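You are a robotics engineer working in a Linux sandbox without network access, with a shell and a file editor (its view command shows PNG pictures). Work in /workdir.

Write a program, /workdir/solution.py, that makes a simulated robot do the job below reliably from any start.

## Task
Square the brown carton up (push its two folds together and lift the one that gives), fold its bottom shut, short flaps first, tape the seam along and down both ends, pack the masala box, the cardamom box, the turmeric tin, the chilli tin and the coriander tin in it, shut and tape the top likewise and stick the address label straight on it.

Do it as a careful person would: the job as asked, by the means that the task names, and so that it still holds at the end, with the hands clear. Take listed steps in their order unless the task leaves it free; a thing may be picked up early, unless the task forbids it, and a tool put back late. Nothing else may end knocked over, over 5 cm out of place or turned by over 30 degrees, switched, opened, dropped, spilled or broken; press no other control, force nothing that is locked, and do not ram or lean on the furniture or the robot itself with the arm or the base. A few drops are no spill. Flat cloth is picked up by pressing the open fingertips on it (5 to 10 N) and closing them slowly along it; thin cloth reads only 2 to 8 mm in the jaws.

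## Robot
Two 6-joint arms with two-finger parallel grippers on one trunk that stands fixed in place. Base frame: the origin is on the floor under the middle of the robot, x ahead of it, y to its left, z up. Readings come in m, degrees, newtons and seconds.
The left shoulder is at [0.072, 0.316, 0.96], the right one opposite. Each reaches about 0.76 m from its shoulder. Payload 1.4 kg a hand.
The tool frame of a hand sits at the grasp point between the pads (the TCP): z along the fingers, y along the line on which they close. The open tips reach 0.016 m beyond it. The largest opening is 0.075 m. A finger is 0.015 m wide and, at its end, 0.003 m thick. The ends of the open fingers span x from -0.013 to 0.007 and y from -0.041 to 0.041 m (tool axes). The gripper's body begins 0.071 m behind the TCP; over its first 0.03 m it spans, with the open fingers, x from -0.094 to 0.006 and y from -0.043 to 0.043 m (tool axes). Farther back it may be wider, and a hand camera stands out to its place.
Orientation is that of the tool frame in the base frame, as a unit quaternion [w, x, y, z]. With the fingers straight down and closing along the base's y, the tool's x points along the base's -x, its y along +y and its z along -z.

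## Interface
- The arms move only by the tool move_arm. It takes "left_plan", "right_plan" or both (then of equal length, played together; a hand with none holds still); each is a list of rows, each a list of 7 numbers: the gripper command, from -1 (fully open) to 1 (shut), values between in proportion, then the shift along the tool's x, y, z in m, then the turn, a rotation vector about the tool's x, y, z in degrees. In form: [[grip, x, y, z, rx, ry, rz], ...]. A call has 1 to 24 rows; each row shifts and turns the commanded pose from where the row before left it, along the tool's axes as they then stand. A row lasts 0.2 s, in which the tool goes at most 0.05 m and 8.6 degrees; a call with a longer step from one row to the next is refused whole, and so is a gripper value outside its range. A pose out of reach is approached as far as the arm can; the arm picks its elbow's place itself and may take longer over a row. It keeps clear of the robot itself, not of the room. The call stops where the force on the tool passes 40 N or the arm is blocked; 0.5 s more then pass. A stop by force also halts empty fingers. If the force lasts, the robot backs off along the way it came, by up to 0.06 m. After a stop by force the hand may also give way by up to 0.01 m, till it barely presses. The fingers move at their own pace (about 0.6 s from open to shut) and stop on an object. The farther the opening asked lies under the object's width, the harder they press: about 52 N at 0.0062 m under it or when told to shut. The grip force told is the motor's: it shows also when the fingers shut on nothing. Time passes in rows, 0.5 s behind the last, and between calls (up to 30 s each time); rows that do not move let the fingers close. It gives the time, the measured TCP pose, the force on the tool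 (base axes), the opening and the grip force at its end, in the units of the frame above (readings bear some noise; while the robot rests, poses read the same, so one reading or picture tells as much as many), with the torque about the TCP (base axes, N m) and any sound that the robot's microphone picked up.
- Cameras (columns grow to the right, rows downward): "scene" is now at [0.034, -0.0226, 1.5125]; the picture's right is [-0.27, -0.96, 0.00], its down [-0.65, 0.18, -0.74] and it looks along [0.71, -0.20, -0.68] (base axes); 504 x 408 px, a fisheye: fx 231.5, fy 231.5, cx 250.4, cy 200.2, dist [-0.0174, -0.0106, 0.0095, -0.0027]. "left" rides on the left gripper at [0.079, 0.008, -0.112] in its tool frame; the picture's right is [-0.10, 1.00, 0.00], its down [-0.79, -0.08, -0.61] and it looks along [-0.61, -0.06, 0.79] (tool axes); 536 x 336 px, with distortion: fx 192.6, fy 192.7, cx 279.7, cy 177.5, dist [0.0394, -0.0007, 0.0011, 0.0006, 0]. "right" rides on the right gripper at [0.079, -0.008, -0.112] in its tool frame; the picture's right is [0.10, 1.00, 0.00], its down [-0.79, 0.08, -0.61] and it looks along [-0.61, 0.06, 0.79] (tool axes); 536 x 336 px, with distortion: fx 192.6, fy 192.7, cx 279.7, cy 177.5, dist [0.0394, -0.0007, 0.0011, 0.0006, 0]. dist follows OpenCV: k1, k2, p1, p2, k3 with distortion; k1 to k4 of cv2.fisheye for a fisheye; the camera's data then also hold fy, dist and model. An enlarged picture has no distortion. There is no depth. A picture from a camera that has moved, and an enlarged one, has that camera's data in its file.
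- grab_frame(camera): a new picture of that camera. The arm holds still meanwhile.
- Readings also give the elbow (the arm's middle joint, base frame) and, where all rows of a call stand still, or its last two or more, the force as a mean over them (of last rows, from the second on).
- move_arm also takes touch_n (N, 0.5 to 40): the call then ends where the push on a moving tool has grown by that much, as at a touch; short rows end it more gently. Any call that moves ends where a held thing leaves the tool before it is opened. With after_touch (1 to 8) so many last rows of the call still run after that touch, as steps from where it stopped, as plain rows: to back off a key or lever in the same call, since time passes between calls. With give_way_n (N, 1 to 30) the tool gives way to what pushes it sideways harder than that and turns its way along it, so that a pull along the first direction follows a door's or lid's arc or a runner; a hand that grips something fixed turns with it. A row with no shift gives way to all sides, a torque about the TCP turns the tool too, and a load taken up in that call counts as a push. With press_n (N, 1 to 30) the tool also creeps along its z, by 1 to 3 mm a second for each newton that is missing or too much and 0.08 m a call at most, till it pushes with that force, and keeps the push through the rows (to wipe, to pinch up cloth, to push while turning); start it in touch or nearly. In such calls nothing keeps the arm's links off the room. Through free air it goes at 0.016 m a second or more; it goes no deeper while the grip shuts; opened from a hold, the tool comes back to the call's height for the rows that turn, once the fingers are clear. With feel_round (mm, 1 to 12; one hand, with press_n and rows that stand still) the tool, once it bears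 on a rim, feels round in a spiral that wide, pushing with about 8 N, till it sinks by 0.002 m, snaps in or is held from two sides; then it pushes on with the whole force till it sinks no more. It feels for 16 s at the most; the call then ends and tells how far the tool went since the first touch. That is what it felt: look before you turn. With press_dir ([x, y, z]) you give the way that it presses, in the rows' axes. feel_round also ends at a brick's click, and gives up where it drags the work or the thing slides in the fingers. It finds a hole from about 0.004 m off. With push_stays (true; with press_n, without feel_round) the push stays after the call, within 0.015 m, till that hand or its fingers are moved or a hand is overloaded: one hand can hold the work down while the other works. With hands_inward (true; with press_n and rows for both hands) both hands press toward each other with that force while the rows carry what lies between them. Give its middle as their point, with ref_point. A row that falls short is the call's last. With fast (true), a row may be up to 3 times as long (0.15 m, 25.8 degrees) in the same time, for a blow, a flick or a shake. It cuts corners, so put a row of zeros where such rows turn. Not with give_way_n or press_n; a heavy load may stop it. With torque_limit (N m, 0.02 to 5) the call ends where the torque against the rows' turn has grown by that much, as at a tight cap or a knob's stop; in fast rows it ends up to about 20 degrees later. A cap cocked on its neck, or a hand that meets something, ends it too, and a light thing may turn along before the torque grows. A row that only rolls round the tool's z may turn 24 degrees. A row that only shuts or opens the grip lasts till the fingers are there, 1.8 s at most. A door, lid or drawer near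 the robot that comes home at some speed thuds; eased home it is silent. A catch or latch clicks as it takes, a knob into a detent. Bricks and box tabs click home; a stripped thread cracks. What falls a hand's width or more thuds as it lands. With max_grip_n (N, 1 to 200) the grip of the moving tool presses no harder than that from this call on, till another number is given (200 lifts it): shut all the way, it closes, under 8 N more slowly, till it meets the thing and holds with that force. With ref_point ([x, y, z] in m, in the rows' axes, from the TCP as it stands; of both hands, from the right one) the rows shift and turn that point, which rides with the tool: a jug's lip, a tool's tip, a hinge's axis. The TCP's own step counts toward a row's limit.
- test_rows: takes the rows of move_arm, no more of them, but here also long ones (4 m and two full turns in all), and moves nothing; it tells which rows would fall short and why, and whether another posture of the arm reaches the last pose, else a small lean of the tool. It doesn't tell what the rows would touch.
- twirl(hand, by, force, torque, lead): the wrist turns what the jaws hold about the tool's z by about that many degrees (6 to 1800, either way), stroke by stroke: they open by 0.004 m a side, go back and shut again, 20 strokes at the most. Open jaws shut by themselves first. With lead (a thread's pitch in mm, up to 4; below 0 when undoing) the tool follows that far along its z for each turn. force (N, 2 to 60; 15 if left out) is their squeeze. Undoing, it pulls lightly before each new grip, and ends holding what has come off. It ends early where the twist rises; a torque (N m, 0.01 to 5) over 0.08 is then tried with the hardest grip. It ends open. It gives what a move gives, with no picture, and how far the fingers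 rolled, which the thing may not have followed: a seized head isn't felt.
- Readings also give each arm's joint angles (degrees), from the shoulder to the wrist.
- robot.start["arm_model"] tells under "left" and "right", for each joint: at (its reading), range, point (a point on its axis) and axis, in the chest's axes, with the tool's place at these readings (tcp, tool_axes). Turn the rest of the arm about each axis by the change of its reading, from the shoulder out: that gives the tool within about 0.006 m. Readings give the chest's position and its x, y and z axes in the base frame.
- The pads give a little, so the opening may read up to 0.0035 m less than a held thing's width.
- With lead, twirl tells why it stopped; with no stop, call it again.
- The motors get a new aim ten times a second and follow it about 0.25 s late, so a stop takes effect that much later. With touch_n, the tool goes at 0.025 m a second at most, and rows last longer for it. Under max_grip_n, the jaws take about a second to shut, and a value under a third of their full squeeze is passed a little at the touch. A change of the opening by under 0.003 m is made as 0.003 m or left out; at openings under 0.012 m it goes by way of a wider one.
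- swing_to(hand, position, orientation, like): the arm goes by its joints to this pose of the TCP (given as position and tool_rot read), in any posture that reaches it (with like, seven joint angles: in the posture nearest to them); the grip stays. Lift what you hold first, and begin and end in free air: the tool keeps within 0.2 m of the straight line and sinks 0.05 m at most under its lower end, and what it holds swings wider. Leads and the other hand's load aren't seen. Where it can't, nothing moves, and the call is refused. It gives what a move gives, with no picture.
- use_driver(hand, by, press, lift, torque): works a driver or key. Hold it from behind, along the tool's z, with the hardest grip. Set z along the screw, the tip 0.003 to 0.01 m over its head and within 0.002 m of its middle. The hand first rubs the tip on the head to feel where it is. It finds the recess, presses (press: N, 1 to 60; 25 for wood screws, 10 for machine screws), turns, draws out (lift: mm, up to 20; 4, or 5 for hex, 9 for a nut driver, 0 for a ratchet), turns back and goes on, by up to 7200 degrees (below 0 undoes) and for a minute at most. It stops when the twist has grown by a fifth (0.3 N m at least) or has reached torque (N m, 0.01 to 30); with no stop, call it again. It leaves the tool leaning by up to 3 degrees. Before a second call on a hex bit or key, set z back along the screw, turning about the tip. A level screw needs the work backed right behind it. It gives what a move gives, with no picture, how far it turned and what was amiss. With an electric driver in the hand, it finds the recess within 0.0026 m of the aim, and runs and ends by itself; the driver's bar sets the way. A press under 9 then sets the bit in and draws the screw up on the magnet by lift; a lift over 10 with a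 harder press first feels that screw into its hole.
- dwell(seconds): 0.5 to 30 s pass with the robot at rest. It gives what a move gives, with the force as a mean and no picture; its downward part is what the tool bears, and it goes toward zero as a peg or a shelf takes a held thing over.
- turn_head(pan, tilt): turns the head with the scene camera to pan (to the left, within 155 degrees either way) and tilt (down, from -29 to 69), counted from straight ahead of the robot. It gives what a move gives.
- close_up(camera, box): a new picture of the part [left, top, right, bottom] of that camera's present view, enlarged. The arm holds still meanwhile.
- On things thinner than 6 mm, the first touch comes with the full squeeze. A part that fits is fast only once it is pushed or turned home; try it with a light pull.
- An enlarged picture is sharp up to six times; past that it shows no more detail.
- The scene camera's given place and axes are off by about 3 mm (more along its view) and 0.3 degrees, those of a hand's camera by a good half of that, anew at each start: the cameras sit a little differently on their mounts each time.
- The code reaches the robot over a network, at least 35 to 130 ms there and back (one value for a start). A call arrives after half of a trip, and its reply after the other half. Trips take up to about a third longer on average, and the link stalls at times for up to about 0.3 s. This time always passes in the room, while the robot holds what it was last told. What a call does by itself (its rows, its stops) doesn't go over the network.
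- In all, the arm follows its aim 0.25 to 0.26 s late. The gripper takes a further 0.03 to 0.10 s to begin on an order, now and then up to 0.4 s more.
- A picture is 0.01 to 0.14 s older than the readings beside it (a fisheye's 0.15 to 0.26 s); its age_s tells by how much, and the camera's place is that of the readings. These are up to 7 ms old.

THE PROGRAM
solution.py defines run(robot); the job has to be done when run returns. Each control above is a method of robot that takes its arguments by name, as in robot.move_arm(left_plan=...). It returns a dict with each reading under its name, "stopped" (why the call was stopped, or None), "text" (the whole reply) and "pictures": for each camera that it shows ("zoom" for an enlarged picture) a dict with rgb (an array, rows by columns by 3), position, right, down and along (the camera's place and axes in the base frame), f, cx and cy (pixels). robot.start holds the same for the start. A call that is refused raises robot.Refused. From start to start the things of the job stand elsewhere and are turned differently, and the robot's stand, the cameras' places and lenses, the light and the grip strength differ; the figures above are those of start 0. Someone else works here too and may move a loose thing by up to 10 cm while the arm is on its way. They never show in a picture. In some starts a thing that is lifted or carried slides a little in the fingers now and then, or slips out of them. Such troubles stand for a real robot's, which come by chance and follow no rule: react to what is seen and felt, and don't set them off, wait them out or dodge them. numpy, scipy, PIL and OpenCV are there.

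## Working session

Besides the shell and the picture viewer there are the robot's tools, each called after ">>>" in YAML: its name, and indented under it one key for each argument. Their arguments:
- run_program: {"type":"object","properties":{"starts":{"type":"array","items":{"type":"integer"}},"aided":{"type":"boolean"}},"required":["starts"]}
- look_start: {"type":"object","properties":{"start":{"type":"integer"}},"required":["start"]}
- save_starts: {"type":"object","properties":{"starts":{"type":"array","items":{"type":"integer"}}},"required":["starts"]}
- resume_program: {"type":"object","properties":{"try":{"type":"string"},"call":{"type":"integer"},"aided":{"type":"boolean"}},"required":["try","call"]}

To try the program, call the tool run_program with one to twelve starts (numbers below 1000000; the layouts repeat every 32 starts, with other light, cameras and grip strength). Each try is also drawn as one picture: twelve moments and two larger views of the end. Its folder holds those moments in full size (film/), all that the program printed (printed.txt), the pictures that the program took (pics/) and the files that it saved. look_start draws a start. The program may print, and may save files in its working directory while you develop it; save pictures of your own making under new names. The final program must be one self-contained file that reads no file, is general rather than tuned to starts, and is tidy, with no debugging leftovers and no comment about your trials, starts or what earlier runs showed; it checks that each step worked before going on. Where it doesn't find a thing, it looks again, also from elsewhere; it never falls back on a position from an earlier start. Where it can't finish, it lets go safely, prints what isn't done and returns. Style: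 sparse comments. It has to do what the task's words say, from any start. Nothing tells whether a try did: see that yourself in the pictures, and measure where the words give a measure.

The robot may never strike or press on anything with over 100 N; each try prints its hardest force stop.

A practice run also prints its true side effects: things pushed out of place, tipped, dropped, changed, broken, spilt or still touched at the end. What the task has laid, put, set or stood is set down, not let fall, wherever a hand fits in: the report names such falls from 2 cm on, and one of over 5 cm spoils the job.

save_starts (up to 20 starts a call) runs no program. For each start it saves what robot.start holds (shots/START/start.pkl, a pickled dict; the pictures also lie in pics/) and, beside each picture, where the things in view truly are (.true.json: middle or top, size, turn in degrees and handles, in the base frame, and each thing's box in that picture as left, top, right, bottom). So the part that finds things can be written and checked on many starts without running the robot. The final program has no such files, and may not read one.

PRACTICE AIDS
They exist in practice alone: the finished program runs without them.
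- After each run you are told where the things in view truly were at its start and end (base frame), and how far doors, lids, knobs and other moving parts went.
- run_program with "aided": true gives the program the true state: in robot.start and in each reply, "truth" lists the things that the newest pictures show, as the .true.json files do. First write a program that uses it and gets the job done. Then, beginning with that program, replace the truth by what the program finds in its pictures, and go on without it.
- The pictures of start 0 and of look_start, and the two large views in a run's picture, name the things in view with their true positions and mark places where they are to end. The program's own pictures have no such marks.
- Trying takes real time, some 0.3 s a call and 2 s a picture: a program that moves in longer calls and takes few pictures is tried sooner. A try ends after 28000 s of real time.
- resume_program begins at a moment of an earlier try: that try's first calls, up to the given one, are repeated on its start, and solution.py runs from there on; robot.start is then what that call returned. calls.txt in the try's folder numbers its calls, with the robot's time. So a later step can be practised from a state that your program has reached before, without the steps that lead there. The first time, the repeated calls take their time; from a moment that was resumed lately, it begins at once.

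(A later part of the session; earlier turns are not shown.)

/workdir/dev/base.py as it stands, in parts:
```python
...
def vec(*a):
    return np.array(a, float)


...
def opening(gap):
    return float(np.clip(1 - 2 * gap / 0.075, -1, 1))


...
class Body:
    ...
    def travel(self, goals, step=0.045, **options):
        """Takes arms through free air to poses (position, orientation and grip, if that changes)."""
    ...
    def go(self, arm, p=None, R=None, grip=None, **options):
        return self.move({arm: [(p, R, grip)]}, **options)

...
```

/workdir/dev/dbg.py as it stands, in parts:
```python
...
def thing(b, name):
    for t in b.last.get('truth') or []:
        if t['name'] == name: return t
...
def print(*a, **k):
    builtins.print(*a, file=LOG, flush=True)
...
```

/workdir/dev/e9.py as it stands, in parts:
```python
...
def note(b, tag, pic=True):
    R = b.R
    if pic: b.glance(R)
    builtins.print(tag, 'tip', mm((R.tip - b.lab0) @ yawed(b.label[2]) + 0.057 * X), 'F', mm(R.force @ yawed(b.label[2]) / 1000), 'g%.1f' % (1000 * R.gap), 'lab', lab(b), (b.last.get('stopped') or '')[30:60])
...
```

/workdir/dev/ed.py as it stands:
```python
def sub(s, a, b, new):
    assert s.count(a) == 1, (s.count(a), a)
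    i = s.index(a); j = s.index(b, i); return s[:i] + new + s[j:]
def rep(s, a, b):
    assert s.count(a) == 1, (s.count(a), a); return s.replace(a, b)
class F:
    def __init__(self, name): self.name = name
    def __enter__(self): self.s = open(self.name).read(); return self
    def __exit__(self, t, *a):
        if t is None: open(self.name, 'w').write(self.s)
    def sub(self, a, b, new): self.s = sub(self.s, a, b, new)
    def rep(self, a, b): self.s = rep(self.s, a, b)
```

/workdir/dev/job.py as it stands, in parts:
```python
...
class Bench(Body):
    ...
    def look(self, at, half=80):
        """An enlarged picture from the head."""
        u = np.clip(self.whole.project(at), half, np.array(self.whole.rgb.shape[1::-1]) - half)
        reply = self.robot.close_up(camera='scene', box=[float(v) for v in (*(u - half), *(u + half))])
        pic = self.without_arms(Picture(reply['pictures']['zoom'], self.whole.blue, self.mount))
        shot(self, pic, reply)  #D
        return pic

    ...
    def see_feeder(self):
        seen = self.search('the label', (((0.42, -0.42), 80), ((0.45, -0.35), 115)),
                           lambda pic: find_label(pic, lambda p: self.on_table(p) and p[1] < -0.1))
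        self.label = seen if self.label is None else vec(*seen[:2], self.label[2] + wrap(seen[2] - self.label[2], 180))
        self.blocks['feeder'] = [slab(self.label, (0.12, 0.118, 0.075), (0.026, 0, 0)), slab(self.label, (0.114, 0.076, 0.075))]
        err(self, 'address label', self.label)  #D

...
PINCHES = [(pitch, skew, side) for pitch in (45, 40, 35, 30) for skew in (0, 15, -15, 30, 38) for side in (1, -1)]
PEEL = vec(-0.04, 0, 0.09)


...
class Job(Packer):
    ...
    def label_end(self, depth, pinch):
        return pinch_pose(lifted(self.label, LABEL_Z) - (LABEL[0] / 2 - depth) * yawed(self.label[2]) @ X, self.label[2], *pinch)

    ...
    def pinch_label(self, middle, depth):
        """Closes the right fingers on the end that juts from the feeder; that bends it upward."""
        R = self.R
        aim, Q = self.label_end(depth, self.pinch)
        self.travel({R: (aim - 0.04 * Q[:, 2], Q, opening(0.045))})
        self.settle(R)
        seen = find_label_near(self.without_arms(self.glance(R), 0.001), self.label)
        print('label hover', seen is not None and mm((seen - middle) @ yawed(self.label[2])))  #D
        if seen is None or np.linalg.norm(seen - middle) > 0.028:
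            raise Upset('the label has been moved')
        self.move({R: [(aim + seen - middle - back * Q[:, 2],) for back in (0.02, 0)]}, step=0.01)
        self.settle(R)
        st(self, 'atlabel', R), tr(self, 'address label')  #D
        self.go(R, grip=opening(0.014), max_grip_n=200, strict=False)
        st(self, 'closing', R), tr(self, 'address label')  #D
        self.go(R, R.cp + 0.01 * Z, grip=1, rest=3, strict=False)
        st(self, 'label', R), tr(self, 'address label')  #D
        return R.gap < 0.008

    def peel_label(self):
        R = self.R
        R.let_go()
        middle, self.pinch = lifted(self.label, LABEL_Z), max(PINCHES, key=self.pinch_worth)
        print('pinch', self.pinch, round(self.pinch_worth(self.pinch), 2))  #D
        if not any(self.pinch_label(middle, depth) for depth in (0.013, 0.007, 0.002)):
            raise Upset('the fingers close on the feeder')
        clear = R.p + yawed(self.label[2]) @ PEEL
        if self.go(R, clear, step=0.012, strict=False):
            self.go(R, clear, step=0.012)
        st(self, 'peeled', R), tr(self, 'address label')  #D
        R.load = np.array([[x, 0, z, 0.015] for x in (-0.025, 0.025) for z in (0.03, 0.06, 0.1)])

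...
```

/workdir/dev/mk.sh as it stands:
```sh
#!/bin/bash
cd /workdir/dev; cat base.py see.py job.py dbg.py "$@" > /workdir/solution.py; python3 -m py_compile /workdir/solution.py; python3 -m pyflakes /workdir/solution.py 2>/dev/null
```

```bash
cd /workdir/runs; for d in 162_start645 162_start651 163_start645 164_start651; do echo == $d; cat $d/printed.txt | tail -12; done; cat /workdir/dev/e1.py; cat /workdir/dev/dbg.py
```

```text
== 162_start645
(45, 0, 1) depth 0.013 seen -5,2,0
at tip 7,3,-2 F 2,-2,-3 g45.0 lab 0,0,0/0 
close tip 7,3,-2 F 1,-1,-3 g22.0 lab 0,0,0/0 
close tip 7,4,-2 F 0,-1,-2 g14.0 lab 0,0,0/0 
close tip 5,4,-4 F -1,-1,-1 g8.1 lab 0,0,0/0 
close tip 6,4,-2 F -3,0,0 g6.7 lab 0,0,1/0 
shut tip 6,4,-2 F -5,1,2 g6.6 lab 0,0,2/0 
stop tip -13,3,38 F 0,1,0 g0.0 lab -3,6,0/0  the held thing left the tool;
peeled tip -33,1,87 F 1,1,-3 g0.0 lab -3,6,0/0 
== 162_start651
(45, 0, 1) depth 0.013 seen 0,-3,-5
at tip 14,-3,-4 F 0,-1,2 g45.1 lab 0,0,0/0 
close tip 14,-3,-5 F 0,1,2 g22.0 lab 0,0,0/0 
close tip 14,-3,-5 F -2,1,3 g15.0 lab 0,0,0/0 
close tip 14,-3,0 F -7,1,9 g10.1 lab 1,0,4/0  the held thing left the tool;
close tip 15,-3,7 F -5,-1,6 g5.6 lab 2,-1,7/0  the held thing left the tool;
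shut tip 19,-3,14 F -2,-2,5 g0.3 lab 4,-1,12/0 
peeled tip -19,-6,98 F 0,0,-1 g0.3 lab -48,-3,64/52 
== 163_start645
(45, 0, 1) depth 0.02 seen -5,2,0
at tip 14,0,-1 F 0,0,-2 g45.0 lab 0,0,0/0 
close tip 14,1,-2 F 1,-1,-1 g14.0 lab 0,0,3/0 
shut tip 22,-1,10 F -2,-2,7 g0.3 lab 7,-3,13/0 
lift tip 18,0,12 F 2,-1,-2 g0.3 lab 3,-2,13/0 
peeled tip -22,-3,99 F 1,0,-2 g0.3 lab -56,-6,66/55 
== 164_start651
(45, 0, 1) depth 0.02 seen -1,-2,-4
at tip 19,-3,-4 F 0,0,1 g45.1 lab 0,0,0/0 
close tip 17,-2,-5 F -5,2,4 g15.4 lab 0,0,2/0 
shut tip 20,-2,4 F -9,1,10 g5.9 lab 3,-1,8/0 
lift tip 24,-2,12 F -3,-3,4 g0.3 lab 6,-2,13/0 
peeled tip -15,-8,96 F 0,-1,-3 g0.3 lab -49,-6,64/54 
ALL = ['survey', 'square', 'park_gun', 'stand_tube', 'crease_flaps', 'shut_short', 'shut_bottom', 'tape_seam', 'turn_over', 'spread_flaps', 'pack', 'shut_top', 'tape_seam2', 'return_gun', 'turn_box', 'stick_label']
def run(robot):
    stages(Job(robot), ALL, LAST)

# ---- development helpers ----
from PIL import Image
import pickle, time, glob, sys
np.set_printoptions(precision=4, suppress=True, linewidth=200)
NPIC = [0]
def shot(b, v, reply=None):
    NPIC[0] += 1
    f = sys._getframe(2); names = []
    while f and len(names) < 1:
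        if f.f_code.co_name not in ('search', 'find', '<lambda>', 'look', 'glance'): names.append(f.f_code.co_name)
        f = f.f_back
    name = 'p%03d_%s' % (NPIC[0], names[0])
    Image.fromarray(v.rgb).save(name + '.png')
    if reply and reply.get('truth'): b.last['truth'] = reply['truth']
    d = {k: getattr(v, k) for k in ('o', 'R', 'K', 'fisheye', 'dist', 'blue')}
    d.update(truth=reply and reply.get('truth'), q=(b.L.q, b.R.q), gap=(b.L.gap, b.R.gap), free=np.packbits(v.free > 0))
    pickle.dump(d, open(name + '.pkl', 'wb'))
PEEK = (); ZEROS = None; MARK = '/workdir/runs/*/mark_*.pkl'
def st(b, tag, *arms):
    if tag in PEEK: b.look((arms or (b.R,))[0].p - 0.05 * Z, 85)
    for a in arms or (b.L, b.R):
        print('  ', tag, a.name[0], 't%.0f' % b.last['t'], mm(a.p), 'e', mm(a.p - a.cp), 'F', mm(a.force / 1000), 'gap %.1f' % (1000 * a.gap))
def tr(b, *keys):
    out = []
    for t in b.last.get('truth') or []:
        n = t['name'].replace('brown carton ', '')
        if 'now' in t and 'now' in keys and not (abs(t['now']) < 2.5 or 'wall' in n and abs(t['now'] - 90) < 3.5): out.append('%s=%.0f' % (''.join(w[0] for w in n.split()), t['now']))
        elif t['name'] in keys: out.append('%s %s/%.0f/%s' % (n, mm(t.get('centre', t.get('top'))), t.get('yaw'), t.get('tilt')))
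    if out: print('   T:', ' '.join(sorted(out)))
def thing(b, name):
    for t in b.last.get('truth') or []:
        if t['name'] == name: return t
def err(b, name, pose):
    t = thing(b, name if name not in ('flat', 'tube', 'box') else 'brown carton'); more = ''
    if not t: return print('seen', name, np.round(pose, 3)) if 'gun' not in name else None
    c, yaw = np.array(t['centre']), t['yaw']
    if name in ('flat', 'tube'):
        yaw += 90; c = c - 0.075 * yawed(yaw) @ Y
        w = thing(b, 'brown carton left wall') or thing(b, 'brown carton right wall'); more = w and w['now']
    if name == 'address label': yaw += 90
    if name == 'box':
        d = min((s * 0.0765 * yawed(yaw - pose[3]) @ Y for s in (1, -1)), key=lambda d: np.linalg.norm((c + d)[:2] - pose[:2])); c = c + d; more = t['tilt']
    e = (1000 * (pose[:2] - c[:2])).round()
    if name not in ('box', 'tube', 'flat'):
        if np.abs(e).max() < 5.5 and ('tin' in name or abs(wrap(pose[2] - yaw, 180)) < 6): return
    print('seen', name, mm(pose[:2]), mm(pose[2:] / 1000), 'err', mm(e / 1000), round(wrap(pose[2] - yaw, 180), 1), more)
def truebox(b):
    t = thing(b, 'brown carton')
    if not t: return b.box
    c = np.array(t['centre']); k = min((t['yaw'], t['yaw'] + 180), key=lambda a: abs(wrap(a - b.box.yaw)))
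    n = yawed(k - 90) @ X
    c = min((c + s * 0.0765 * n for s in (1, -1)), key=lambda p: np.linalg.norm((p - b.box.c)[:2]))
    return Box(*c[:2], k, b.box.c[2])
def gunerr(b):
    g = thing(b, 'red tape gun')
    if not g: return ''
    c, h = np.array(g['centre']), np.array(g['handles'][0])
    ec, eh = c - b.on_gun(vec(0, 0, 0.029)), h - b.on_gun(vec(-0.0927, -0.0178, 0.029))
    e = ec + 1.5 * (ec - eh)
    return 'err ' + mm(b.box.local(b.box.c + e)) + ' true ' + mm(truebox(b).local(b.on_gun(ROLLER) + e))
def gunseen(b):
    t = thing(b, 'red tape gun'); p, G = gun_frame(b.gun)
    if t:
        e = (p + G @ (0, 0, 0.029) - t['centre'], p + G @ (-0.0927, -0.0178, 0.029) - t['handles'][0])
        if np.abs(e).max() > 0.006 or len(b.gun) > 3: print('seen gun', b.gun.round(3), 'err', mm(e[0]), mm(e[1]), 'tilt', t.get('tilt'), round(np.degrees(np.arccos(G[2, 2]))))
def mm(v): return ','.join('%d' % round(1000 * x) for x in v)
def intrue(b, name, s, w):
    t = thing(b, name)
    if t: print('   inside', name, mm(truebox(b).local(np.array(t['centre'])) - (s, w, -0.077)), round(wrap(t['yaw'] - b.box.yaw, 180)), t.get('tilt'))
_take = Body.take
_KNOWN = ('stopped', 'text', 'truth', 'pictures', 'chest', 'head pan', '_position', '_tool_rot', '_contact_force', '_mean force', '_wrist_torque', '_finger_gap', '_gripper_force', '_joint angles', '_elbow', 'joints allow', 'stops so far')
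def _logtake(self, r):
    for k in r:
        if k != 't' and not any(s in k for s in _KNOWN) and not (k == 'heard' and set(r[k].split(', ')) == {'rip'}): print('   [t=%s] %s: %s' % (r.get('t'), k, r[k]))
    if r.get('stopped'): print('   [t=%s] STOP %s' % (r.get('t'), r['stopped'].split(';')[0].split('(the read')[0]))
    return _take(self, r)
Body.take = _logtake
_route = Body.route
def _logroute(self, arm, goal, gap, **k):
    self.lack = 0, 0
    way = _route(self, arm, goal, gap, **k)
    if self.lack[0] > 0.007: print('   LACK route', arm.name, mm(self.lack[:1]), sys._getframe(2).f_code.co_name)
    Q = np.vstack([np.linspace(a, b, 2 + int(np.abs(b - a).max() / 0.07)) for a, b in zip(way, way[1:])])
    r = self.room(arm, Q, gap)
    if r.min() < min(r[0], r[-1], 0.015) - 0.006 or r[-1] < -0.004: print('   TIGHT route', arm.name, r[[0, r.argmin(), -1]].round(3), sys._getframe(2).f_code.co_name)
    return way
Body.route = _logroute
class Counted:
    def __init__(self, robot): self.__dict__.update(real=robot, n=0)
    def __getattr__(self, k):
        v = getattr(self.real, k)
        if k in ('start', 'Refused'): return v
        def call(*a, **kw):
            self.n += 1
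            return v(*a, **kw)
        return call
def _key(b): return np.r_[b.last['t'] * 0.002, b.last['left_position'], b.last['right_position']]
def mark(b, name):
    b.go(b.R)
    d = {k: v for k, v in b.__dict__.items() if k not in ('robot', 'L', 'R', 'last', 'whole', 'box', 'picture')}
    d['whole'] = {k: getattr(b.whole, k) for k in ('o', 'R', 'K', 'fisheye', 'dist', 'blue', 'rgb')}
    if getattr(b, 'box', None): d['box'] = (*b.box.c[:2], b.box.yaw, b.box.c[2])
    arms = [{k: getattr(x, k) for k in ('cp', 'cR', 'sent', 'trim', 'twist', 'grip', 'load', 'zeros')} for x in (b.L, b.R)]
    pickle.dump((_key(b), name, d, arms, b.robot.n), open('mark_%03d_%s.pkl' % (b.robot.n, name), 'wb'))
    print('== %s @%d t=%.0f cpu=%.0f' % (name, b.robot.n, b.last['t'], time.process_time()))
def resume(b):
    b.robot = Counted(b.robot)
    if b.last['t'] < 0.5: return None
    best = min(((np.abs(m[0] - _key(b)).sum(), i, m) for i, m in enumerate(pickle.load(open(f, 'rb')) for f in sorted(glob.glob(MARK))[::-1][:500])), key=lambda k: (round(k[0], 3), k[1]))
    _, name, d, arms, b.robot.n = best[2]
    w = Picture.__new__(Picture); w.__dict__.update(d['whole']); d['whole'] = w
    if 'box' in d: d['box'] = Box(*d['box'])
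    d['blocks']['trunk'] = b.blocks['trunk']
    if 'box' in d and d['box'].c[2] < 0.87: d['box'].c[2] = RIM
    d['goods'] = {n: np.r_[p, 0][:4] for n, p in d['goods'].items()}
    b.__dict__.update(d); b.note_card(*b.card)
    for x, s in zip((b.L, b.R), arms):
        x.__dict__.update(s)
        if 'zeros' in s: x.rezero(x.zeros); x.read(b.last)
        elif ZEROS: x.rezero(np.radians(ZEROS[x.name])); x.read(b.last); x.cp, x.cR = x.sent = x.truly(*x.sent)
    if '*' not in MARK: b.L.resync(); b.R.resync()
    print('resumed after', name, round(best[0], 4))
    if name in ('crease_flaps', 'shut_short'):
        b.see_box(b.box.c[2], tuple(b.flaps)); b.true_tube(tuple(b.flaps))
    return name
import builtins
LOG = open('log.txt', 'w')
def print(*a, **k):
    builtins.print(*a, file=LOG, flush=True)
def stages(b, names, last=None):
    done = resume(b)
    for name in names[names.index(done) + 1 if done else 0:]:
        try: getattr(b, name.rstrip('0123456789'))()
        except (Failed, Upset) as e:
            builtins.print('FAILED', name, e); print('FAILED', name, e); b.look(vec(0.42, 0, 0.8), 110); tr(b, 'now', 'brown carton'); return
        mark(b, name)
        if name == last: return
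```

```bash
cd /workdir/dev; python3 - <<'EOF'
from ed import *
with F('job.py') as f:
    f.rep("""        self.go(R, R.cp + 0.01 * Z, grip=1, rest=3, strict=False)
        st(self, 'label', R), tr(self, 'address label')  #D
        return R.gap < 0.008
""", """        self.go(R, grip=1, rest=2, strict=False)
        st(self, 'shut', R), tr(self, 'address label')  #D
        self.go(R, R.cp + 0.01 * Z, grip=1, rest=2, strict=False)
        st(self, 'label', R), tr(self, 'address label')  #D
        return R.gap < 0.004
""")
    f.rep("""        aim, Q = self.label_end(depth, self.pinch)
        self.travel({R: (aim - 0.04 * Q[:, 2], Q, opening(0.045))})
""", """        aim, Q = self.label_end(depth, self.pinch)
        self.travel({R: (self.label_end(0.013, self.pinch)[0] - 0.04 * Q[:, 2], Q, opening(0.045))})
""")
    f.rep("for depth in (0.013, 0.007, 0.002)):", "for depth in BITES):")
    f.rep("PEEL = vec(-0.04, 0, 0.09)\n", "BITES = (0.019, 0.012, 0.025, 0.006)\nPEEL = vec(-0.04, 0, 0.09)\n")
EOF
cat > /tmp/x.py <<'EOF'
def st(b, tag, *arms): note(b, tag, pic=tag in ('atlabel', 'label', 'peeled'))
def tr(*a): pass
def trial(b, R):
    b.see_feeder(); b.lab0 = np.array(thing(b, 'address label')['centre'])
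    b.peel_label(); builtins.print(b.pinch)
    b.look(R.p - 0.03 * Z, 40)
EOF
./mk.sh e9.py /tmp/x.py
```

```text
(no output)
```

>>> run_program:
  starts: [413,445,469,414,446,416,640,641,642,643,644,646]
  aided: true

```text
start 413: the program ran to its end; ended at 84 s after 48 calls; force stops 0; side effects: spice label is still touched; picture: runs/165_start413/film.png
truly, at the start (base frame, m): brown carton middle [0.298, 0.12, 0.742], turned -76.0 degrees; masala box middle [0.3, 0.31, 0.758], turned 92.0 degrees; brown carton inside top [0.255, 0.109, 0.818], turned -76.0 degrees; cardamom box middle [0.491, 0.519, 0.758], turned 115.0 degrees; turmeric tin middle [0.254, 0.464, 0.76], turned -127.0 degrees; chilli tin middle [0.347, 0.406, 0.76], turned 68.0 degrees; coriander tin middle [0.534, 0.29, 0.76], turned -107.0 degrees; brown carton back bottom flap middle [0.249, -0.047, 0.751], turned to 0.0 degrees (shut 90.0, open 0.0); brown carton back wall middle [0.335, -0.025, 0.751], turned to 178.0 degrees (shut 90.0, open 0.0); brown carton front bottom flap middle [0.212, 0.098, 0.742], turned to 0.0 degrees (shut 90.0, open 0.0); brown carton left bottom flap middle [0.207, 0.133, 0.748], turned to 0.0 degrees (shut 90.0, open 0.0); brown carton left wall middle [0.289, 0.154, 0.748], turned to 2.0 degrees (shut 90.0, open 0.0); brown carton back top flap middle [0.421, -0.003, 0.751], turned to 0.0 degrees (shut 90.0, open 0.0); brown carton front top flap middle [0.384, 0.142, 0.742], turned to 0.0 degrees (shut 90.0, open 0.0); brown carton left top flap middle [0.372, 0.175, 0.748], turned to 0.0 degrees (shut 90.0, open 0.0); red tape gun middle [0.388, -0.231, 0.769], turned 2.0 degrees
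truly, at the end (base frame, m): masala box middle [0.3, 0.31, 0.758], turned 92.0 degrees; brown carton inside top [0.255, 0.109, 0.818], turned -76.0 degrees; cardamom box middle [0.491, 0.519, 0.758], turned 115.0 degrees; turmeric tin middle [0.254, 0.464, 0.76], turned -127.0 degrees; chilli tin middle [0.347, 0.406, 0.76], turned 68.0 degrees; coriander tin middle [0.534, 0.29, 0.76], turned -107.0 degrees; address label middle [0.238, -0.376, 0.888], turned -108.0 degrees; label feeder middle [0.315, -0.403, 0.777], turned -110.0 degrees; red tape gun middle [0.388, -0.231, 0.769], turned 2.0 degrees; brown carton back bottom flap middle [0.249, -0.047, 0.751], turned to 0.0 degrees (shut 90.0, open 0.0); brown carton back wall middle [0.335, -0.025, 0.751], turned to 178.0 degrees (shut 90.0, open 0.0)
truly, parts that move: brown carton back bottom flap turns from 90 (shut) to 0 (open) degrees: 0 at the start, 0 to 0 on the way, 0 at the end; brown carton back wall turns from 90 (shut) to 0 (open) degrees: 178 at the start, 178 to 178 on the way, 178 at the end; brown carton front bottom flap turns from 90 (shut) to 0 (open) degrees: 0 at the start, 0 to 0 on the way, 0 at the end; brown carton left bottom flap turns from 90 (shut) to 0 (open) degrees: 0 at the start, 0 to 0 on the way, 0 at the end; brown carton left wall turns from 90 (shut) to 0 (open) degrees: 2 at the start, 2 to 2 on the way, 2 at the end; brown carton back top flap turns from 90 (shut) to 0 (open) degrees: 0 at the start, 0 to 0 on the way, 0 at the end; brown carton front top flap turns from 90 (shut) to 0 (open) degrees: 0 at the start, 0 to 0 on the way, 0 at the end; brown carton left top flap turns from 90 (shut) to 0 (open) degrees: 0 at the start, 0 to 0 on the way, 0 at the end
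atlabel tip 17,-3,3 F 2,1,-2 g45.0 lab 0,0,0/0 
closing tip 15,-8,7 F -1,2,1 g13.3 lab 3,0,8/0 
shut tip 23,-8,19 F -8,11,16 g0.3 lab 9,0,16/0 
label tip 22,-7,20 F 1,1,0 g0.3 lab 8,2,17/1 
peeled tip -15,-7,112 F 1,-1,-2 g0.3 lab -55,0,72/67 
(30, 30, -1)

start 445: the program ran to its end; ended at 85 s after 44 calls; force stops 0; side effects: spice label is still touched; picture: runs/165_start445/film.png
truly, at the start (base frame, m): brown carton middle [0.298, 0.12, 0.742], turned -76.0 degrees; masala box middle [0.3, 0.31, 0.758], turned 92.0 degrees; brown carton inside top [0.255, 0.109, 0.818], turned -76.0 degrees; cardamom box middle [0.491, 0.519, 0.758], turned 115.0 degrees; turmeric tin middle [0.254, 0.464, 0.76], turned -127.0 degrees; chilli tin middle [0.347, 0.406, 0.76], turned 68.0 degrees; coriander tin middle [0.534, 0.29, 0.76], turned -107.0 degrees; address label middle [0.29, -0.395, 0.815], turned -110.0 degrees; brown carton back bottom flap middle [0.249, -0.047, 0.751], turned to 0.0 degrees (shut 90.0, open 0.0); brown carton back wall middle [0.335, -0.025, 0.751], turned to 178.0 degrees (shut 90.0, open 0.0); brown carton front bottom flap middle [0.212, 0.098, 0.742], turned to 0.0 degrees (shut 90.0, open 0.0); brown carton back top flap middle [0.421, -0.003, 0.751], turned to 0.0 degrees (shut 90.0, open 0.0); brown carton left bottom flap middle [0.207, 0.133, 0.748], turned to 0.0 degrees (shut 90.0, open 0.0); brown carton left wall middle [0.289, 0.154, 0.748], turned to 2.0 degrees (shut 90.0, open 0.0); brown carton front top flap middle [0.384, 0.142, 0.742], turned to 0.0 degrees (shut 90.0, open 0.0); brown carton left top flap middle [0.372, 0.175, 0.748], turned to 0.0 degrees (shut 90.0, open 0.0)
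truly, at the end (base frame, m): masala box middle [0.3, 0.31, 0.758], turned 92.0 degrees; brown carton inside top [0.255, 0.109, 0.818], turned -76.0 degrees; cardamom box middle [0.491, 0.519, 0.758], turned 115.0 degrees; turmeric tin middle [0.254, 0.464, 0.76], turned -127.0 degrees; chilli tin middle [0.347, 0.406, 0.76], turned 68.0 degrees; coriander tin middle [0.534, 0.29, 0.76], turned -107.0 degrees; address label middle [0.241, -0.372, 0.888], turned -106.0 degrees; label feeder middle [0.315, -0.403, 0.777], turned -110.0 degrees; red tape gun middle [0.388, -0.231, 0.769], turned 2.0 degrees; brown carton back bottom flap middle [0.249, -0.047, 0.751], turned to 0.0 degrees (shut 90.0, open 0.0); brown carton back wall middle [0.335, -0.025, 0.751], turned to 178.0 degrees (shut 90.0, open 0.0)
truly, parts that move: brown carton back bottom flap turns from 90 (shut) to 0 (open) degrees: 0 at the start, 0 to 0 on the way, 0 at the end; brown carton back wall turns from 90 (shut) to 0 (open) degrees: 178 at the start, 178 to 178 on the way, 178 at the end; brown carton front bottom flap turns from 90 (shut) to 0 (open) degrees: 0 at the start, 0 to 0 on the way, 0 at the end; brown carton back top flap turns from 90 (shut) to 0 (open) degrees: 0 at the start, 0 to 0 on the way, 0 at the end; brown carton left bottom flap turns from 90 (shut) to 0 (open) degrees: 0 at the start, 0 to 0 on the way, 0 at the end; brown carton left wall turns from 90 (shut) to 0 (open) degrees: 2 at the start, 2 to 2 on the way, 2 at the end; brown carton front top flap turns from 90 (shut) to 0 (open) degrees: 0 at the start, 0 to 0 on the way, 0 at the end; brown carton left top flap turns from 90 (shut) to 0 (open) degrees: 0 at the start, 0 to 0 on the way, 0 at the end
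atlabel tip 18,-1,-1 F -1,0,2 g44.9 lab 0,0,0/0 
closing tip 17,-6,5 F -3,2,3 g14.5 lab 3,1,7/0 
shut tip 26,-9,15 F -4,3,9 g0.3 lab 10,2,16/0 
label tip 24,-4,17 F 1,0,0 g0.3 lab 8,5,17/3 
peeled tip -11,-3,108 F 0,-1,-2 g0.3 lab -54,5,72/66 
(30, 30, -1)

start 469: the program ran to its end; ended at 82 s after 47 calls; force stops 1, the hardest at 52 N; side effects: spice label is still touched; picture: runs/165_start469/film.png
truly, at the start (base frame, m): brown carton middle [0.375, 0.081, 0.742], turned -13.0 degrees; masala box middle [0.499, 0.587, 0.758], turned 155.0 degrees; brown carton inside top [0.365, 0.037, 0.818], turned -13.0 degrees; cardamom box middle [0.339, 0.391, 0.758], turned 91.0 degrees; turmeric tin middle [0.5, 0.338, 0.76], turned -35.0 degrees; chilli tin middle [0.597, 0.399, 0.76], turned -106.0 degrees; coriander tin middle [0.247, 0.606, 0.76], turned -8.0 degrees; address label middle [0.324, -0.373, 0.815], turned -89.0 degrees; brown carton left bottom flap middle [0.321, 0.006, 0.748], turned to 0.0 degrees (shut 90.0, open 0.0); brown carton left wall middle [0.34, 0.089, 0.748], turned to 2.0 degrees (shut 90.0, open 0.0); brown carton front bottom flap middle [0.355, -0.006, 0.742], turned to 0.0 degrees (shut 90.0, open 0.0); brown carton left top flap middle [0.36, 0.172, 0.748], turned to 0.0 degrees (shut 90.0, open 0.0); brown carton front top flap middle [0.395, 0.167, 0.742], turned to 0.0 degrees (shut 90.0, open 0.0); brown carton back bottom flap middle [0.501, -0.039, 0.751], turned to 0.0 degrees (shut 90.0, open 0.0); red tape gun middle [0.388, -0.181, 0.769], turned 2.0 degrees; brown carton back wall middle [0.521, 0.047, 0.751], turned to 178.0 degrees (shut 90.0, open 0.0)
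truly, at the end (base frame, m): masala box middle [0.499, 0.587, 0.758], turned 155.0 degrees; brown carton inside top [0.365, 0.037, 0.818], turned -13.0 degrees; cardamom box middle [0.339, 0.391, 0.758], turned 91.0 degrees; turmeric tin middle [0.5, 0.338, 0.76], turned -35.0 degrees; chilli tin middle [0.597, 0.399, 0.76], turned -106.0 degrees; coriander tin middle [0.247, 0.606, 0.76], turned -8.0 degrees; address label middle [0.258, -0.374, 0.881], turned -90.0 degrees; label feeder middle [0.35, -0.372, 0.777], turned -89.0 degrees; red tape gun middle [0.388, -0.181, 0.769], turned 2.0 degrees; brown carton left bottom flap middle [0.321, 0.006, 0.748], turned to 0.0 degrees (shut 90.0, open 0.0); brown carton front bottom flap middle [0.355, -0.006, 0.742], turned to 0.0 degrees (shut 90.0, open 0.0)
truly, parts that move: brown carton left bottom flap turns from 90 (shut) to 0 (open) degrees: 0 at the start, 0 to 0 on the way, 0 at the end; brown carton left wall turns from 90 (shut) to 0 (open) degrees: 2 at the start, 2 to 2 on the way, 2 at the end; brown carton front bottom flap turns from 90 (shut) to 0 (open) degrees: 0 at the start, 0 to 0 on the way, 0 at the end; brown carton left top flap turns from 90 (shut) to 0 (open) degrees: 0 at the start, 0 to 0 on the way, 0 at the end; brown carton front top flap turns from 90 (shut) to 0 (open) degrees: 0 at the start, 0 to 0 on the way, 0 at the end; brown carton back bottom flap turns from 90 (shut) to 0 (open) degrees: 0 at the start, 0 to 0 on the way, 0 at the end; brown carton back wall turns from 90 (shut) to 0 (open) degrees: 178 at the start, 178 to 178 on the way, 178 at the end; brown carton back top flap turns from 90 (shut) to 0 (open) degrees: 0 at the start, 0 to 0 on the way, 0 at the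 end
atlabel tip 16,5,-2 F -2,1,0 g44.9 lab 0,0,0/0 
closing tip 14,5,-2 F -4,-1,3 g15.8 lab 0,0,5/0 
shut tip 24,5,10 F -15,-3,19 g1.3 lab 8,1,15/0  the force on the tool passed 
label tip 19,7,14 F 1,0,-2 g0.3 lab 0,2,17/3 
peeled tip -22,3,98 F 1,0,-2 g0.3 lab -65,-2,66/66 
(30, 0, 1)

start 414: the program ran to its end; ended at 74 s after 42 calls; force stops 0; side effects: spice label is still touched; picture: runs/165_start414/film.png
truly, at the start (base frame, m): brown carton middle [0.389, 0.026, 0.742], turned -97.0 degrees; masala box middle [0.334, 0.298, 0.758], turned 66.0 degrees; brown carton inside top [0.345, 0.032, 0.818], turned -97.0 degrees; cardamom box middle [0.471, 0.217, 0.758], turned -150.0 degrees; turmeric tin middle [0.208, 0.276, 0.76], turned 87.0 degrees; chilli tin middle [0.461, 0.321, 0.76], turned -12.0 degrees; coriander tin middle [0.597, 0.047, 0.76], turned 166.0 degrees; address label middle [0.24, -0.48, 0.815], turned -97.0 degrees; label feeder middle [0.265, -0.483, 0.777], turned -97.0 degrees; red tape gun middle [0.388, -0.331, 0.769], turned 2.0 degrees; brown carton right bottom flap middle [0.281, -0.147, 0.744], turned to -0.0 degrees (shut 90.0, open 0.0); brown carton right wall middle [0.365, -0.158, 0.744], turned to 2.0 degrees (shut 90.0, open 0.0); brown carton back bottom flap middle [0.282, -0.111, 0.751], turned to 0.0 degrees (shut 90.0, open 0.0); brown carton back wall middle [0.37, -0.123, 0.751], turned to 178.0 degrees (shut 90.0, open 0.0); brown carton back top flap middle [0.458, -0.134, 0.751], turned to 0.0 degrees (shut 90.0, open 0.0)
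truly, at the end (base frame, m): masala box middle [0.334, 0.298, 0.758], turned 66.0 degrees; brown carton inside top [0.345, 0.032, 0.818], turned -97.0 degrees; cardamom box middle [0.471, 0.217, 0.758], turned -150.0 degrees; turmeric tin middle [0.208, 0.276, 0.76], turned 87.0 degrees; chilli tin middle [0.461, 0.321, 0.76], turned -12.0 degrees; coriander tin middle [0.597, 0.047, 0.76], turned 166.0 degrees; address label middle [0.195, -0.479, 0.886], turned -98.0 degrees; label feeder middle [0.265, -0.483, 0.777], turned -97.0 degrees; red tape gun middle [0.388, -0.331, 0.769], turned 2.0 degrees; brown carton back bottom flap middle [0.282, -0.111, 0.751], turned to 0.0 degrees (shut 90.0, open 0.0); brown carton back wall middle [0.37, -0.123, 0.751], turned to 178.0 degrees (shut 90.0, open 0.0)
truly, parts that move: brown carton right bottom flap turns from 90 (shut) to 0 (open) degrees: -0 at the start, -0 to -0 on the way, -0 at the end; brown carton right wall turns from 90 (shut) to 0 (open) degrees: 2 at the start, 2 to 2 on the way, 2 at the end; brown carton back bottom flap turns from 90 (shut) to 0 (open) degrees: 0 at the start, 0 to 0 on the way, 0 at the end; brown carton back wall turns from 90 (shut) to 0 (open) degrees: 178 at the start, 178 to 178 on the way, 178 at the end; brown carton back top flap turns from 90 (shut) to 0 (open) degrees: 0 at the start, 0 to 0 on the way, 0 at the end; brown carton left bottom flap turns from 90 (shut) to 0 (open) degrees: 0 at the start, 0 to 0 on the way, 0 at the end; brown carton front bottom flap turns from 90 (shut) to 0 (open) degrees: 0 at the start, 0 to 0 on the way, 0 at the end; brown carton left wall turns from 90 (shut) to 0 (open) degrees: 2 at the start, 2 to 2 on the way, 2 at the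 end
atlabel tip 17,4,-1 F -1,0,2 g45.0 lab 0,0,0/0 
closing tip 17,5,-1 F -2,0,2 g14.0 lab 4,-2,3/0 
shut tip 24,6,11 F -8,-3,12 g0.2 lab 8,-1,12/0 
label tip 24,6,13 F 0,-3,0 g0.2 lab 8,-1,13/0 
peeled tip -12,3,103 F 1,-1,-2 g0.2 lab -45,-4,71/54 
(45, 15, 1)

start 446: the program ran to its end; ended at 68 s after 41 calls; force stops 1, the hardest at 45 N; side effects: spice label is still touched; picture: runs/165_start446/film.png
truly, at the start (base frame, m): brown carton middle [0.389, 0.026, 0.742], turned -97.0 degrees; masala box middle [0.334, 0.298, 0.758], turned 66.0 degrees; brown carton inside top [0.345, 0.032, 0.818], turned -97.0 degrees; cardamom box middle [0.471, 0.217, 0.758], turned -150.0 degrees; turmeric tin middle [0.208, 0.276, 0.76], turned 87.0 degrees; chilli tin middle [0.461, 0.321, 0.76], turned -12.0 degrees; coriander tin middle [0.597, 0.047, 0.76], turned 166.0 degrees; address label middle [0.24, -0.48, 0.815], turned -97.0 degrees; brown carton back bottom flap middle [0.282, -0.111, 0.751], turned to 0.0 degrees (shut 90.0, open 0.0); brown carton back wall middle [0.37, -0.123, 0.751], turned to 178.0 degrees (shut 90.0, open 0.0); brown carton front bottom flap middle [0.301, 0.037, 0.742], turned to 0.0 degrees (shut 90.0, open 0.0); brown carton left bottom flap middle [0.309, 0.072, 0.748], turned to 0.0 degrees (shut 90.0, open 0.0); brown carton left wall middle [0.393, 0.061, 0.748], turned to 2.0 degrees (shut 90.0, open 0.0); brown carton back top flap middle [0.458, -0.134, 0.751], turned to 0.0 degrees (shut 90.0, open 0.0); brown carton left top flap middle [0.478, 0.05, 0.748], turned to 0.0 degrees (shut 90.0, open 0.0); brown carton front top flap middle [0.477, 0.015, 0.742], turned to 0.0 degrees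 (shut 90.0, open 0.0)
truly, at the end (base frame, m): masala box middle [0.334, 0.298, 0.758], turned 66.0 degrees; brown carton inside top [0.345, 0.032, 0.818], turned -97.0 degrees; cardamom box middle [0.471, 0.217, 0.758], turned -150.0 degrees; turmeric tin middle [0.208, 0.276, 0.76], turned 87.0 degrees; chilli tin middle [0.461, 0.321, 0.76], turned -12.0 degrees; coriander tin middle [0.597, 0.047, 0.76], turned 166.0 degrees; address label middle [0.193, -0.477, 0.888], turned -101.0 degrees; label feeder middle [0.265, -0.483, 0.777], turned -97.0 degrees; red tape gun middle [0.388, -0.331, 0.769], turned 2.0 degrees; brown carton back bottom flap middle [0.282, -0.111, 0.751], turned to 0.0 degrees (shut 90.0, open 0.0)
truly, parts that move: brown carton back bottom flap turns from 90 (shut) to 0 (open) degrees: 0 at the start, 0 to 0 on the way, 0 at the end; brown carton back wall turns from 90 (shut) to 0 (open) degrees: 178 at the start, 178 to 178 on the way, 178 at the end; brown carton front bottom flap turns from 90 (shut) to 0 (open) degrees: 0 at the start, 0 to 0 on the way, 0 at the end; brown carton left bottom flap turns from 90 (shut) to 0 (open) degrees: 0 at the start, 0 to 0 on the way, 0 at the end; brown carton left wall turns from 90 (shut) to 0 (open) degrees: 2 at the start, 2 to 2 on the way, 2 at the end; brown carton back top flap turns from 90 (shut) to 0 (open) degrees: 0 at the start, 0 to 0 on the way, 0 at the end; brown carton left top flap turns from 90 (shut) to 0 (open) degrees: 0 at the start, 0 to 0 on the way, 0 at the end; brown carton front top flap turns from 90 (shut) to 0 (open) degrees: 0 at the start, 0 to 0 on the way, 0 at the end
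atlabel tip 15,3,4 F -1,1,1 g45.0 lab 0,0,0/0 
closing tip 10,4,-1 F -2,2,1 g14.3 lab 0,0,1/0 
shut tip 19,8,19 F -6,1,4 g0.3 lab 8,0,13/0  the force on the tool passed 
label tip 18,7,24 F 0,0,-2 g0.3 lab 7,-1,15/6 
peeled tip -20,4,110 F 0,0,-2 g0.3 lab -47,-3,72/53 
(45, 15, 1)

start 416: the program ran to its end; ended at 73 s after 46 calls; force stops 1, the hardest at 61 N; side effects: spice label is still touched; picture: runs/165_start416/film.png
truly, at the start (base frame, m): masala box middle [0.46, 0.426, 0.758], turned 59.0 degrees; brown carton inside top [0.485, 0.128, 0.818], turned -104.0 degrees; cardamom box middle [0.586, 0.473, 0.758], turned -104.0 degrees; turmeric tin middle [0.677, 0.32, 0.76], turned 44.0 degrees; chilli tin middle [0.341, 0.356, 0.76], turned -115.0 degrees; coriander tin middle [0.684, 0.105, 0.76], turned -145.0 degrees; address label middle [0.406, -0.443, 0.815], turned -112.0 degrees; label feeder middle [0.43, -0.453, 0.777], turned -112.0 degrees; brown carton left bottom flap middle [0.455, 0.172, 0.748], turned to 0.0 degrees (shut 90.0, open 0.0); brown carton front bottom flap middle [0.442, 0.139, 0.742], turned to 0.0 degrees (shut 90.0, open 0.0); red tape gun middle [0.538, -0.281, 0.769], turned 2.0 degrees; brown carton left wall middle [0.537, 0.152, 0.748], turned to 2.0 degrees (shut 90.0, open 0.0); brown carton back bottom flap middle [0.406, -0.007, 0.751], turned to 0.0 degrees (shut 90.0, open 0.0); brown carton right bottom flap middle [0.401, -0.042, 0.744], turned to -0.0 degrees (shut 90.0, open 0.0); brown carton back wall middle [0.492, -0.028, 0.751], turned to 178.0 degrees (shut 90.0, open 0.0); brown carton left top flap middle [0.619, 0.131, 0.748], turned to 0.0 degrees (shut 90.0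, open 0.0)
truly, at the end (base frame, m): masala box middle [0.46, 0.426, 0.758], turned 59.0 degrees; brown carton inside top [0.485, 0.128, 0.818], turned -104.0 degrees; cardamom box middle [0.586, 0.473, 0.758], turned -104.0 degrees; turmeric tin middle [0.677, 0.32, 0.76], turned 44.0 degrees; chilli tin middle [0.341, 0.356, 0.76], turned -115.0 degrees; coriander tin middle [0.684, 0.105, 0.76], turned -145.0 degrees; address label middle [0.356, -0.424, 0.886], turned -113.0 degrees; label feeder middle [0.43, -0.453, 0.777], turned -112.0 degrees; red tape gun middle [0.538, -0.281, 0.769], turned 2.0 degrees
truly, parts that move: brown carton left bottom flap turns from 90 (shut) to 0 (open) degrees: 0 at the start, 0 to 0 on the way, 0 at the end; brown carton front bottom flap turns from 90 (shut) to 0 (open) degrees: 0 at the start, 0 to 0 on the way, 0 at the end; brown carton left wall turns from 90 (shut) to 0 (open) degrees: 2 at the start, 2 to 2 on the way, 2 at the end; brown carton back bottom flap turns from 90 (shut) to 0 (open) degrees: 0 at the start, 0 to 0 on the way, 0 at the end; brown carton right bottom flap turns from 90 (shut) to 0 (open) degrees: -0 at the start, -0 to -0 on the way, -0 at the end; brown carton back wall turns from 90 (shut) to 0 (open) degrees: 178 at the start, 178 to 178 on the way, 178 at the end; brown carton left top flap turns from 90 (shut) to 0 (open) degrees: 0 at the start, 0 to 0 on the way, 0 at the end; brown carton right wall turns from 90 (shut) to 0 (open) degrees: 2 at the start, 2 to 2 on the way, 2 at the end
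atlabel tip 19,-3,0 F -1,1,1 g45.1 lab 0,0,0/0 
closing tip 16,-1,-3 F -1,0,1 g14.0 lab 0,0,3/0 
shut tip 27,-1,10 F -7,-2,7 g0.3 lab 10,1,13/0  the force on the tool passed 
label tip 22,0,16 F 1,0,-3 g0.3 lab 5,1,16/7 
peeled tip -18,-3,103 F 2,1,-3 g0.3 lab -52,-3,73/53 
(45, 0, 1)

start 640: the program ran to its end; ended at 73 s after 43 calls; force stops 1, the hardest at 68 N; side effects: spice label is still touched; picture: runs/165_start640/film.png
truly, at the start (base frame, m): masala box middle [0.46, 0.426, 0.758], turned 59.0 degrees; brown carton inside top [0.485, 0.128, 0.818], turned -104.0 degrees; cardamom box middle [0.586, 0.473, 0.758], turned -104.0 degrees; turmeric tin middle [0.677, 0.32, 0.76], turned 44.0 degrees; chilli tin middle [0.341, 0.356, 0.76], turned -115.0 degrees; coriander tin middle [0.684, 0.105, 0.76], turned -145.0 degrees; address label middle [0.406, -0.443, 0.815], turned -112.0 degrees; brown carton back bottom flap middle [0.406, -0.007, 0.751], turned to 0.0 degrees (shut 90.0, open 0.0); brown carton back wall middle [0.492, -0.028, 0.751], turned to 178.0 degrees (shut 90.0, open 0.0); brown carton left bottom flap middle [0.455, 0.172, 0.748], turned to 0.0 degrees (shut 90.0, open 0.0); brown carton front bottom flap middle [0.442, 0.139, 0.742], turned to 0.0 degrees (shut 90.0, open 0.0); brown carton left wall middle [0.537, 0.152, 0.748], turned to 2.0 degrees (shut 90.0, open 0.0); brown carton back top flap middle [0.579, -0.049, 0.751], turned to 0.0 degrees (shut 90.0, open 0.0); red tape gun middle [0.538, -0.281, 0.769], turned 2.0 degrees; brown carton left top flap middle [0.619, 0.131, 0.748], turned to 0.0 degrees (shut 90.0, open 0.0); brown carton front top flap middle [0.615, 0.096, 0.742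], turned to 0.0 degrees (shut 90.0, open 0.0)
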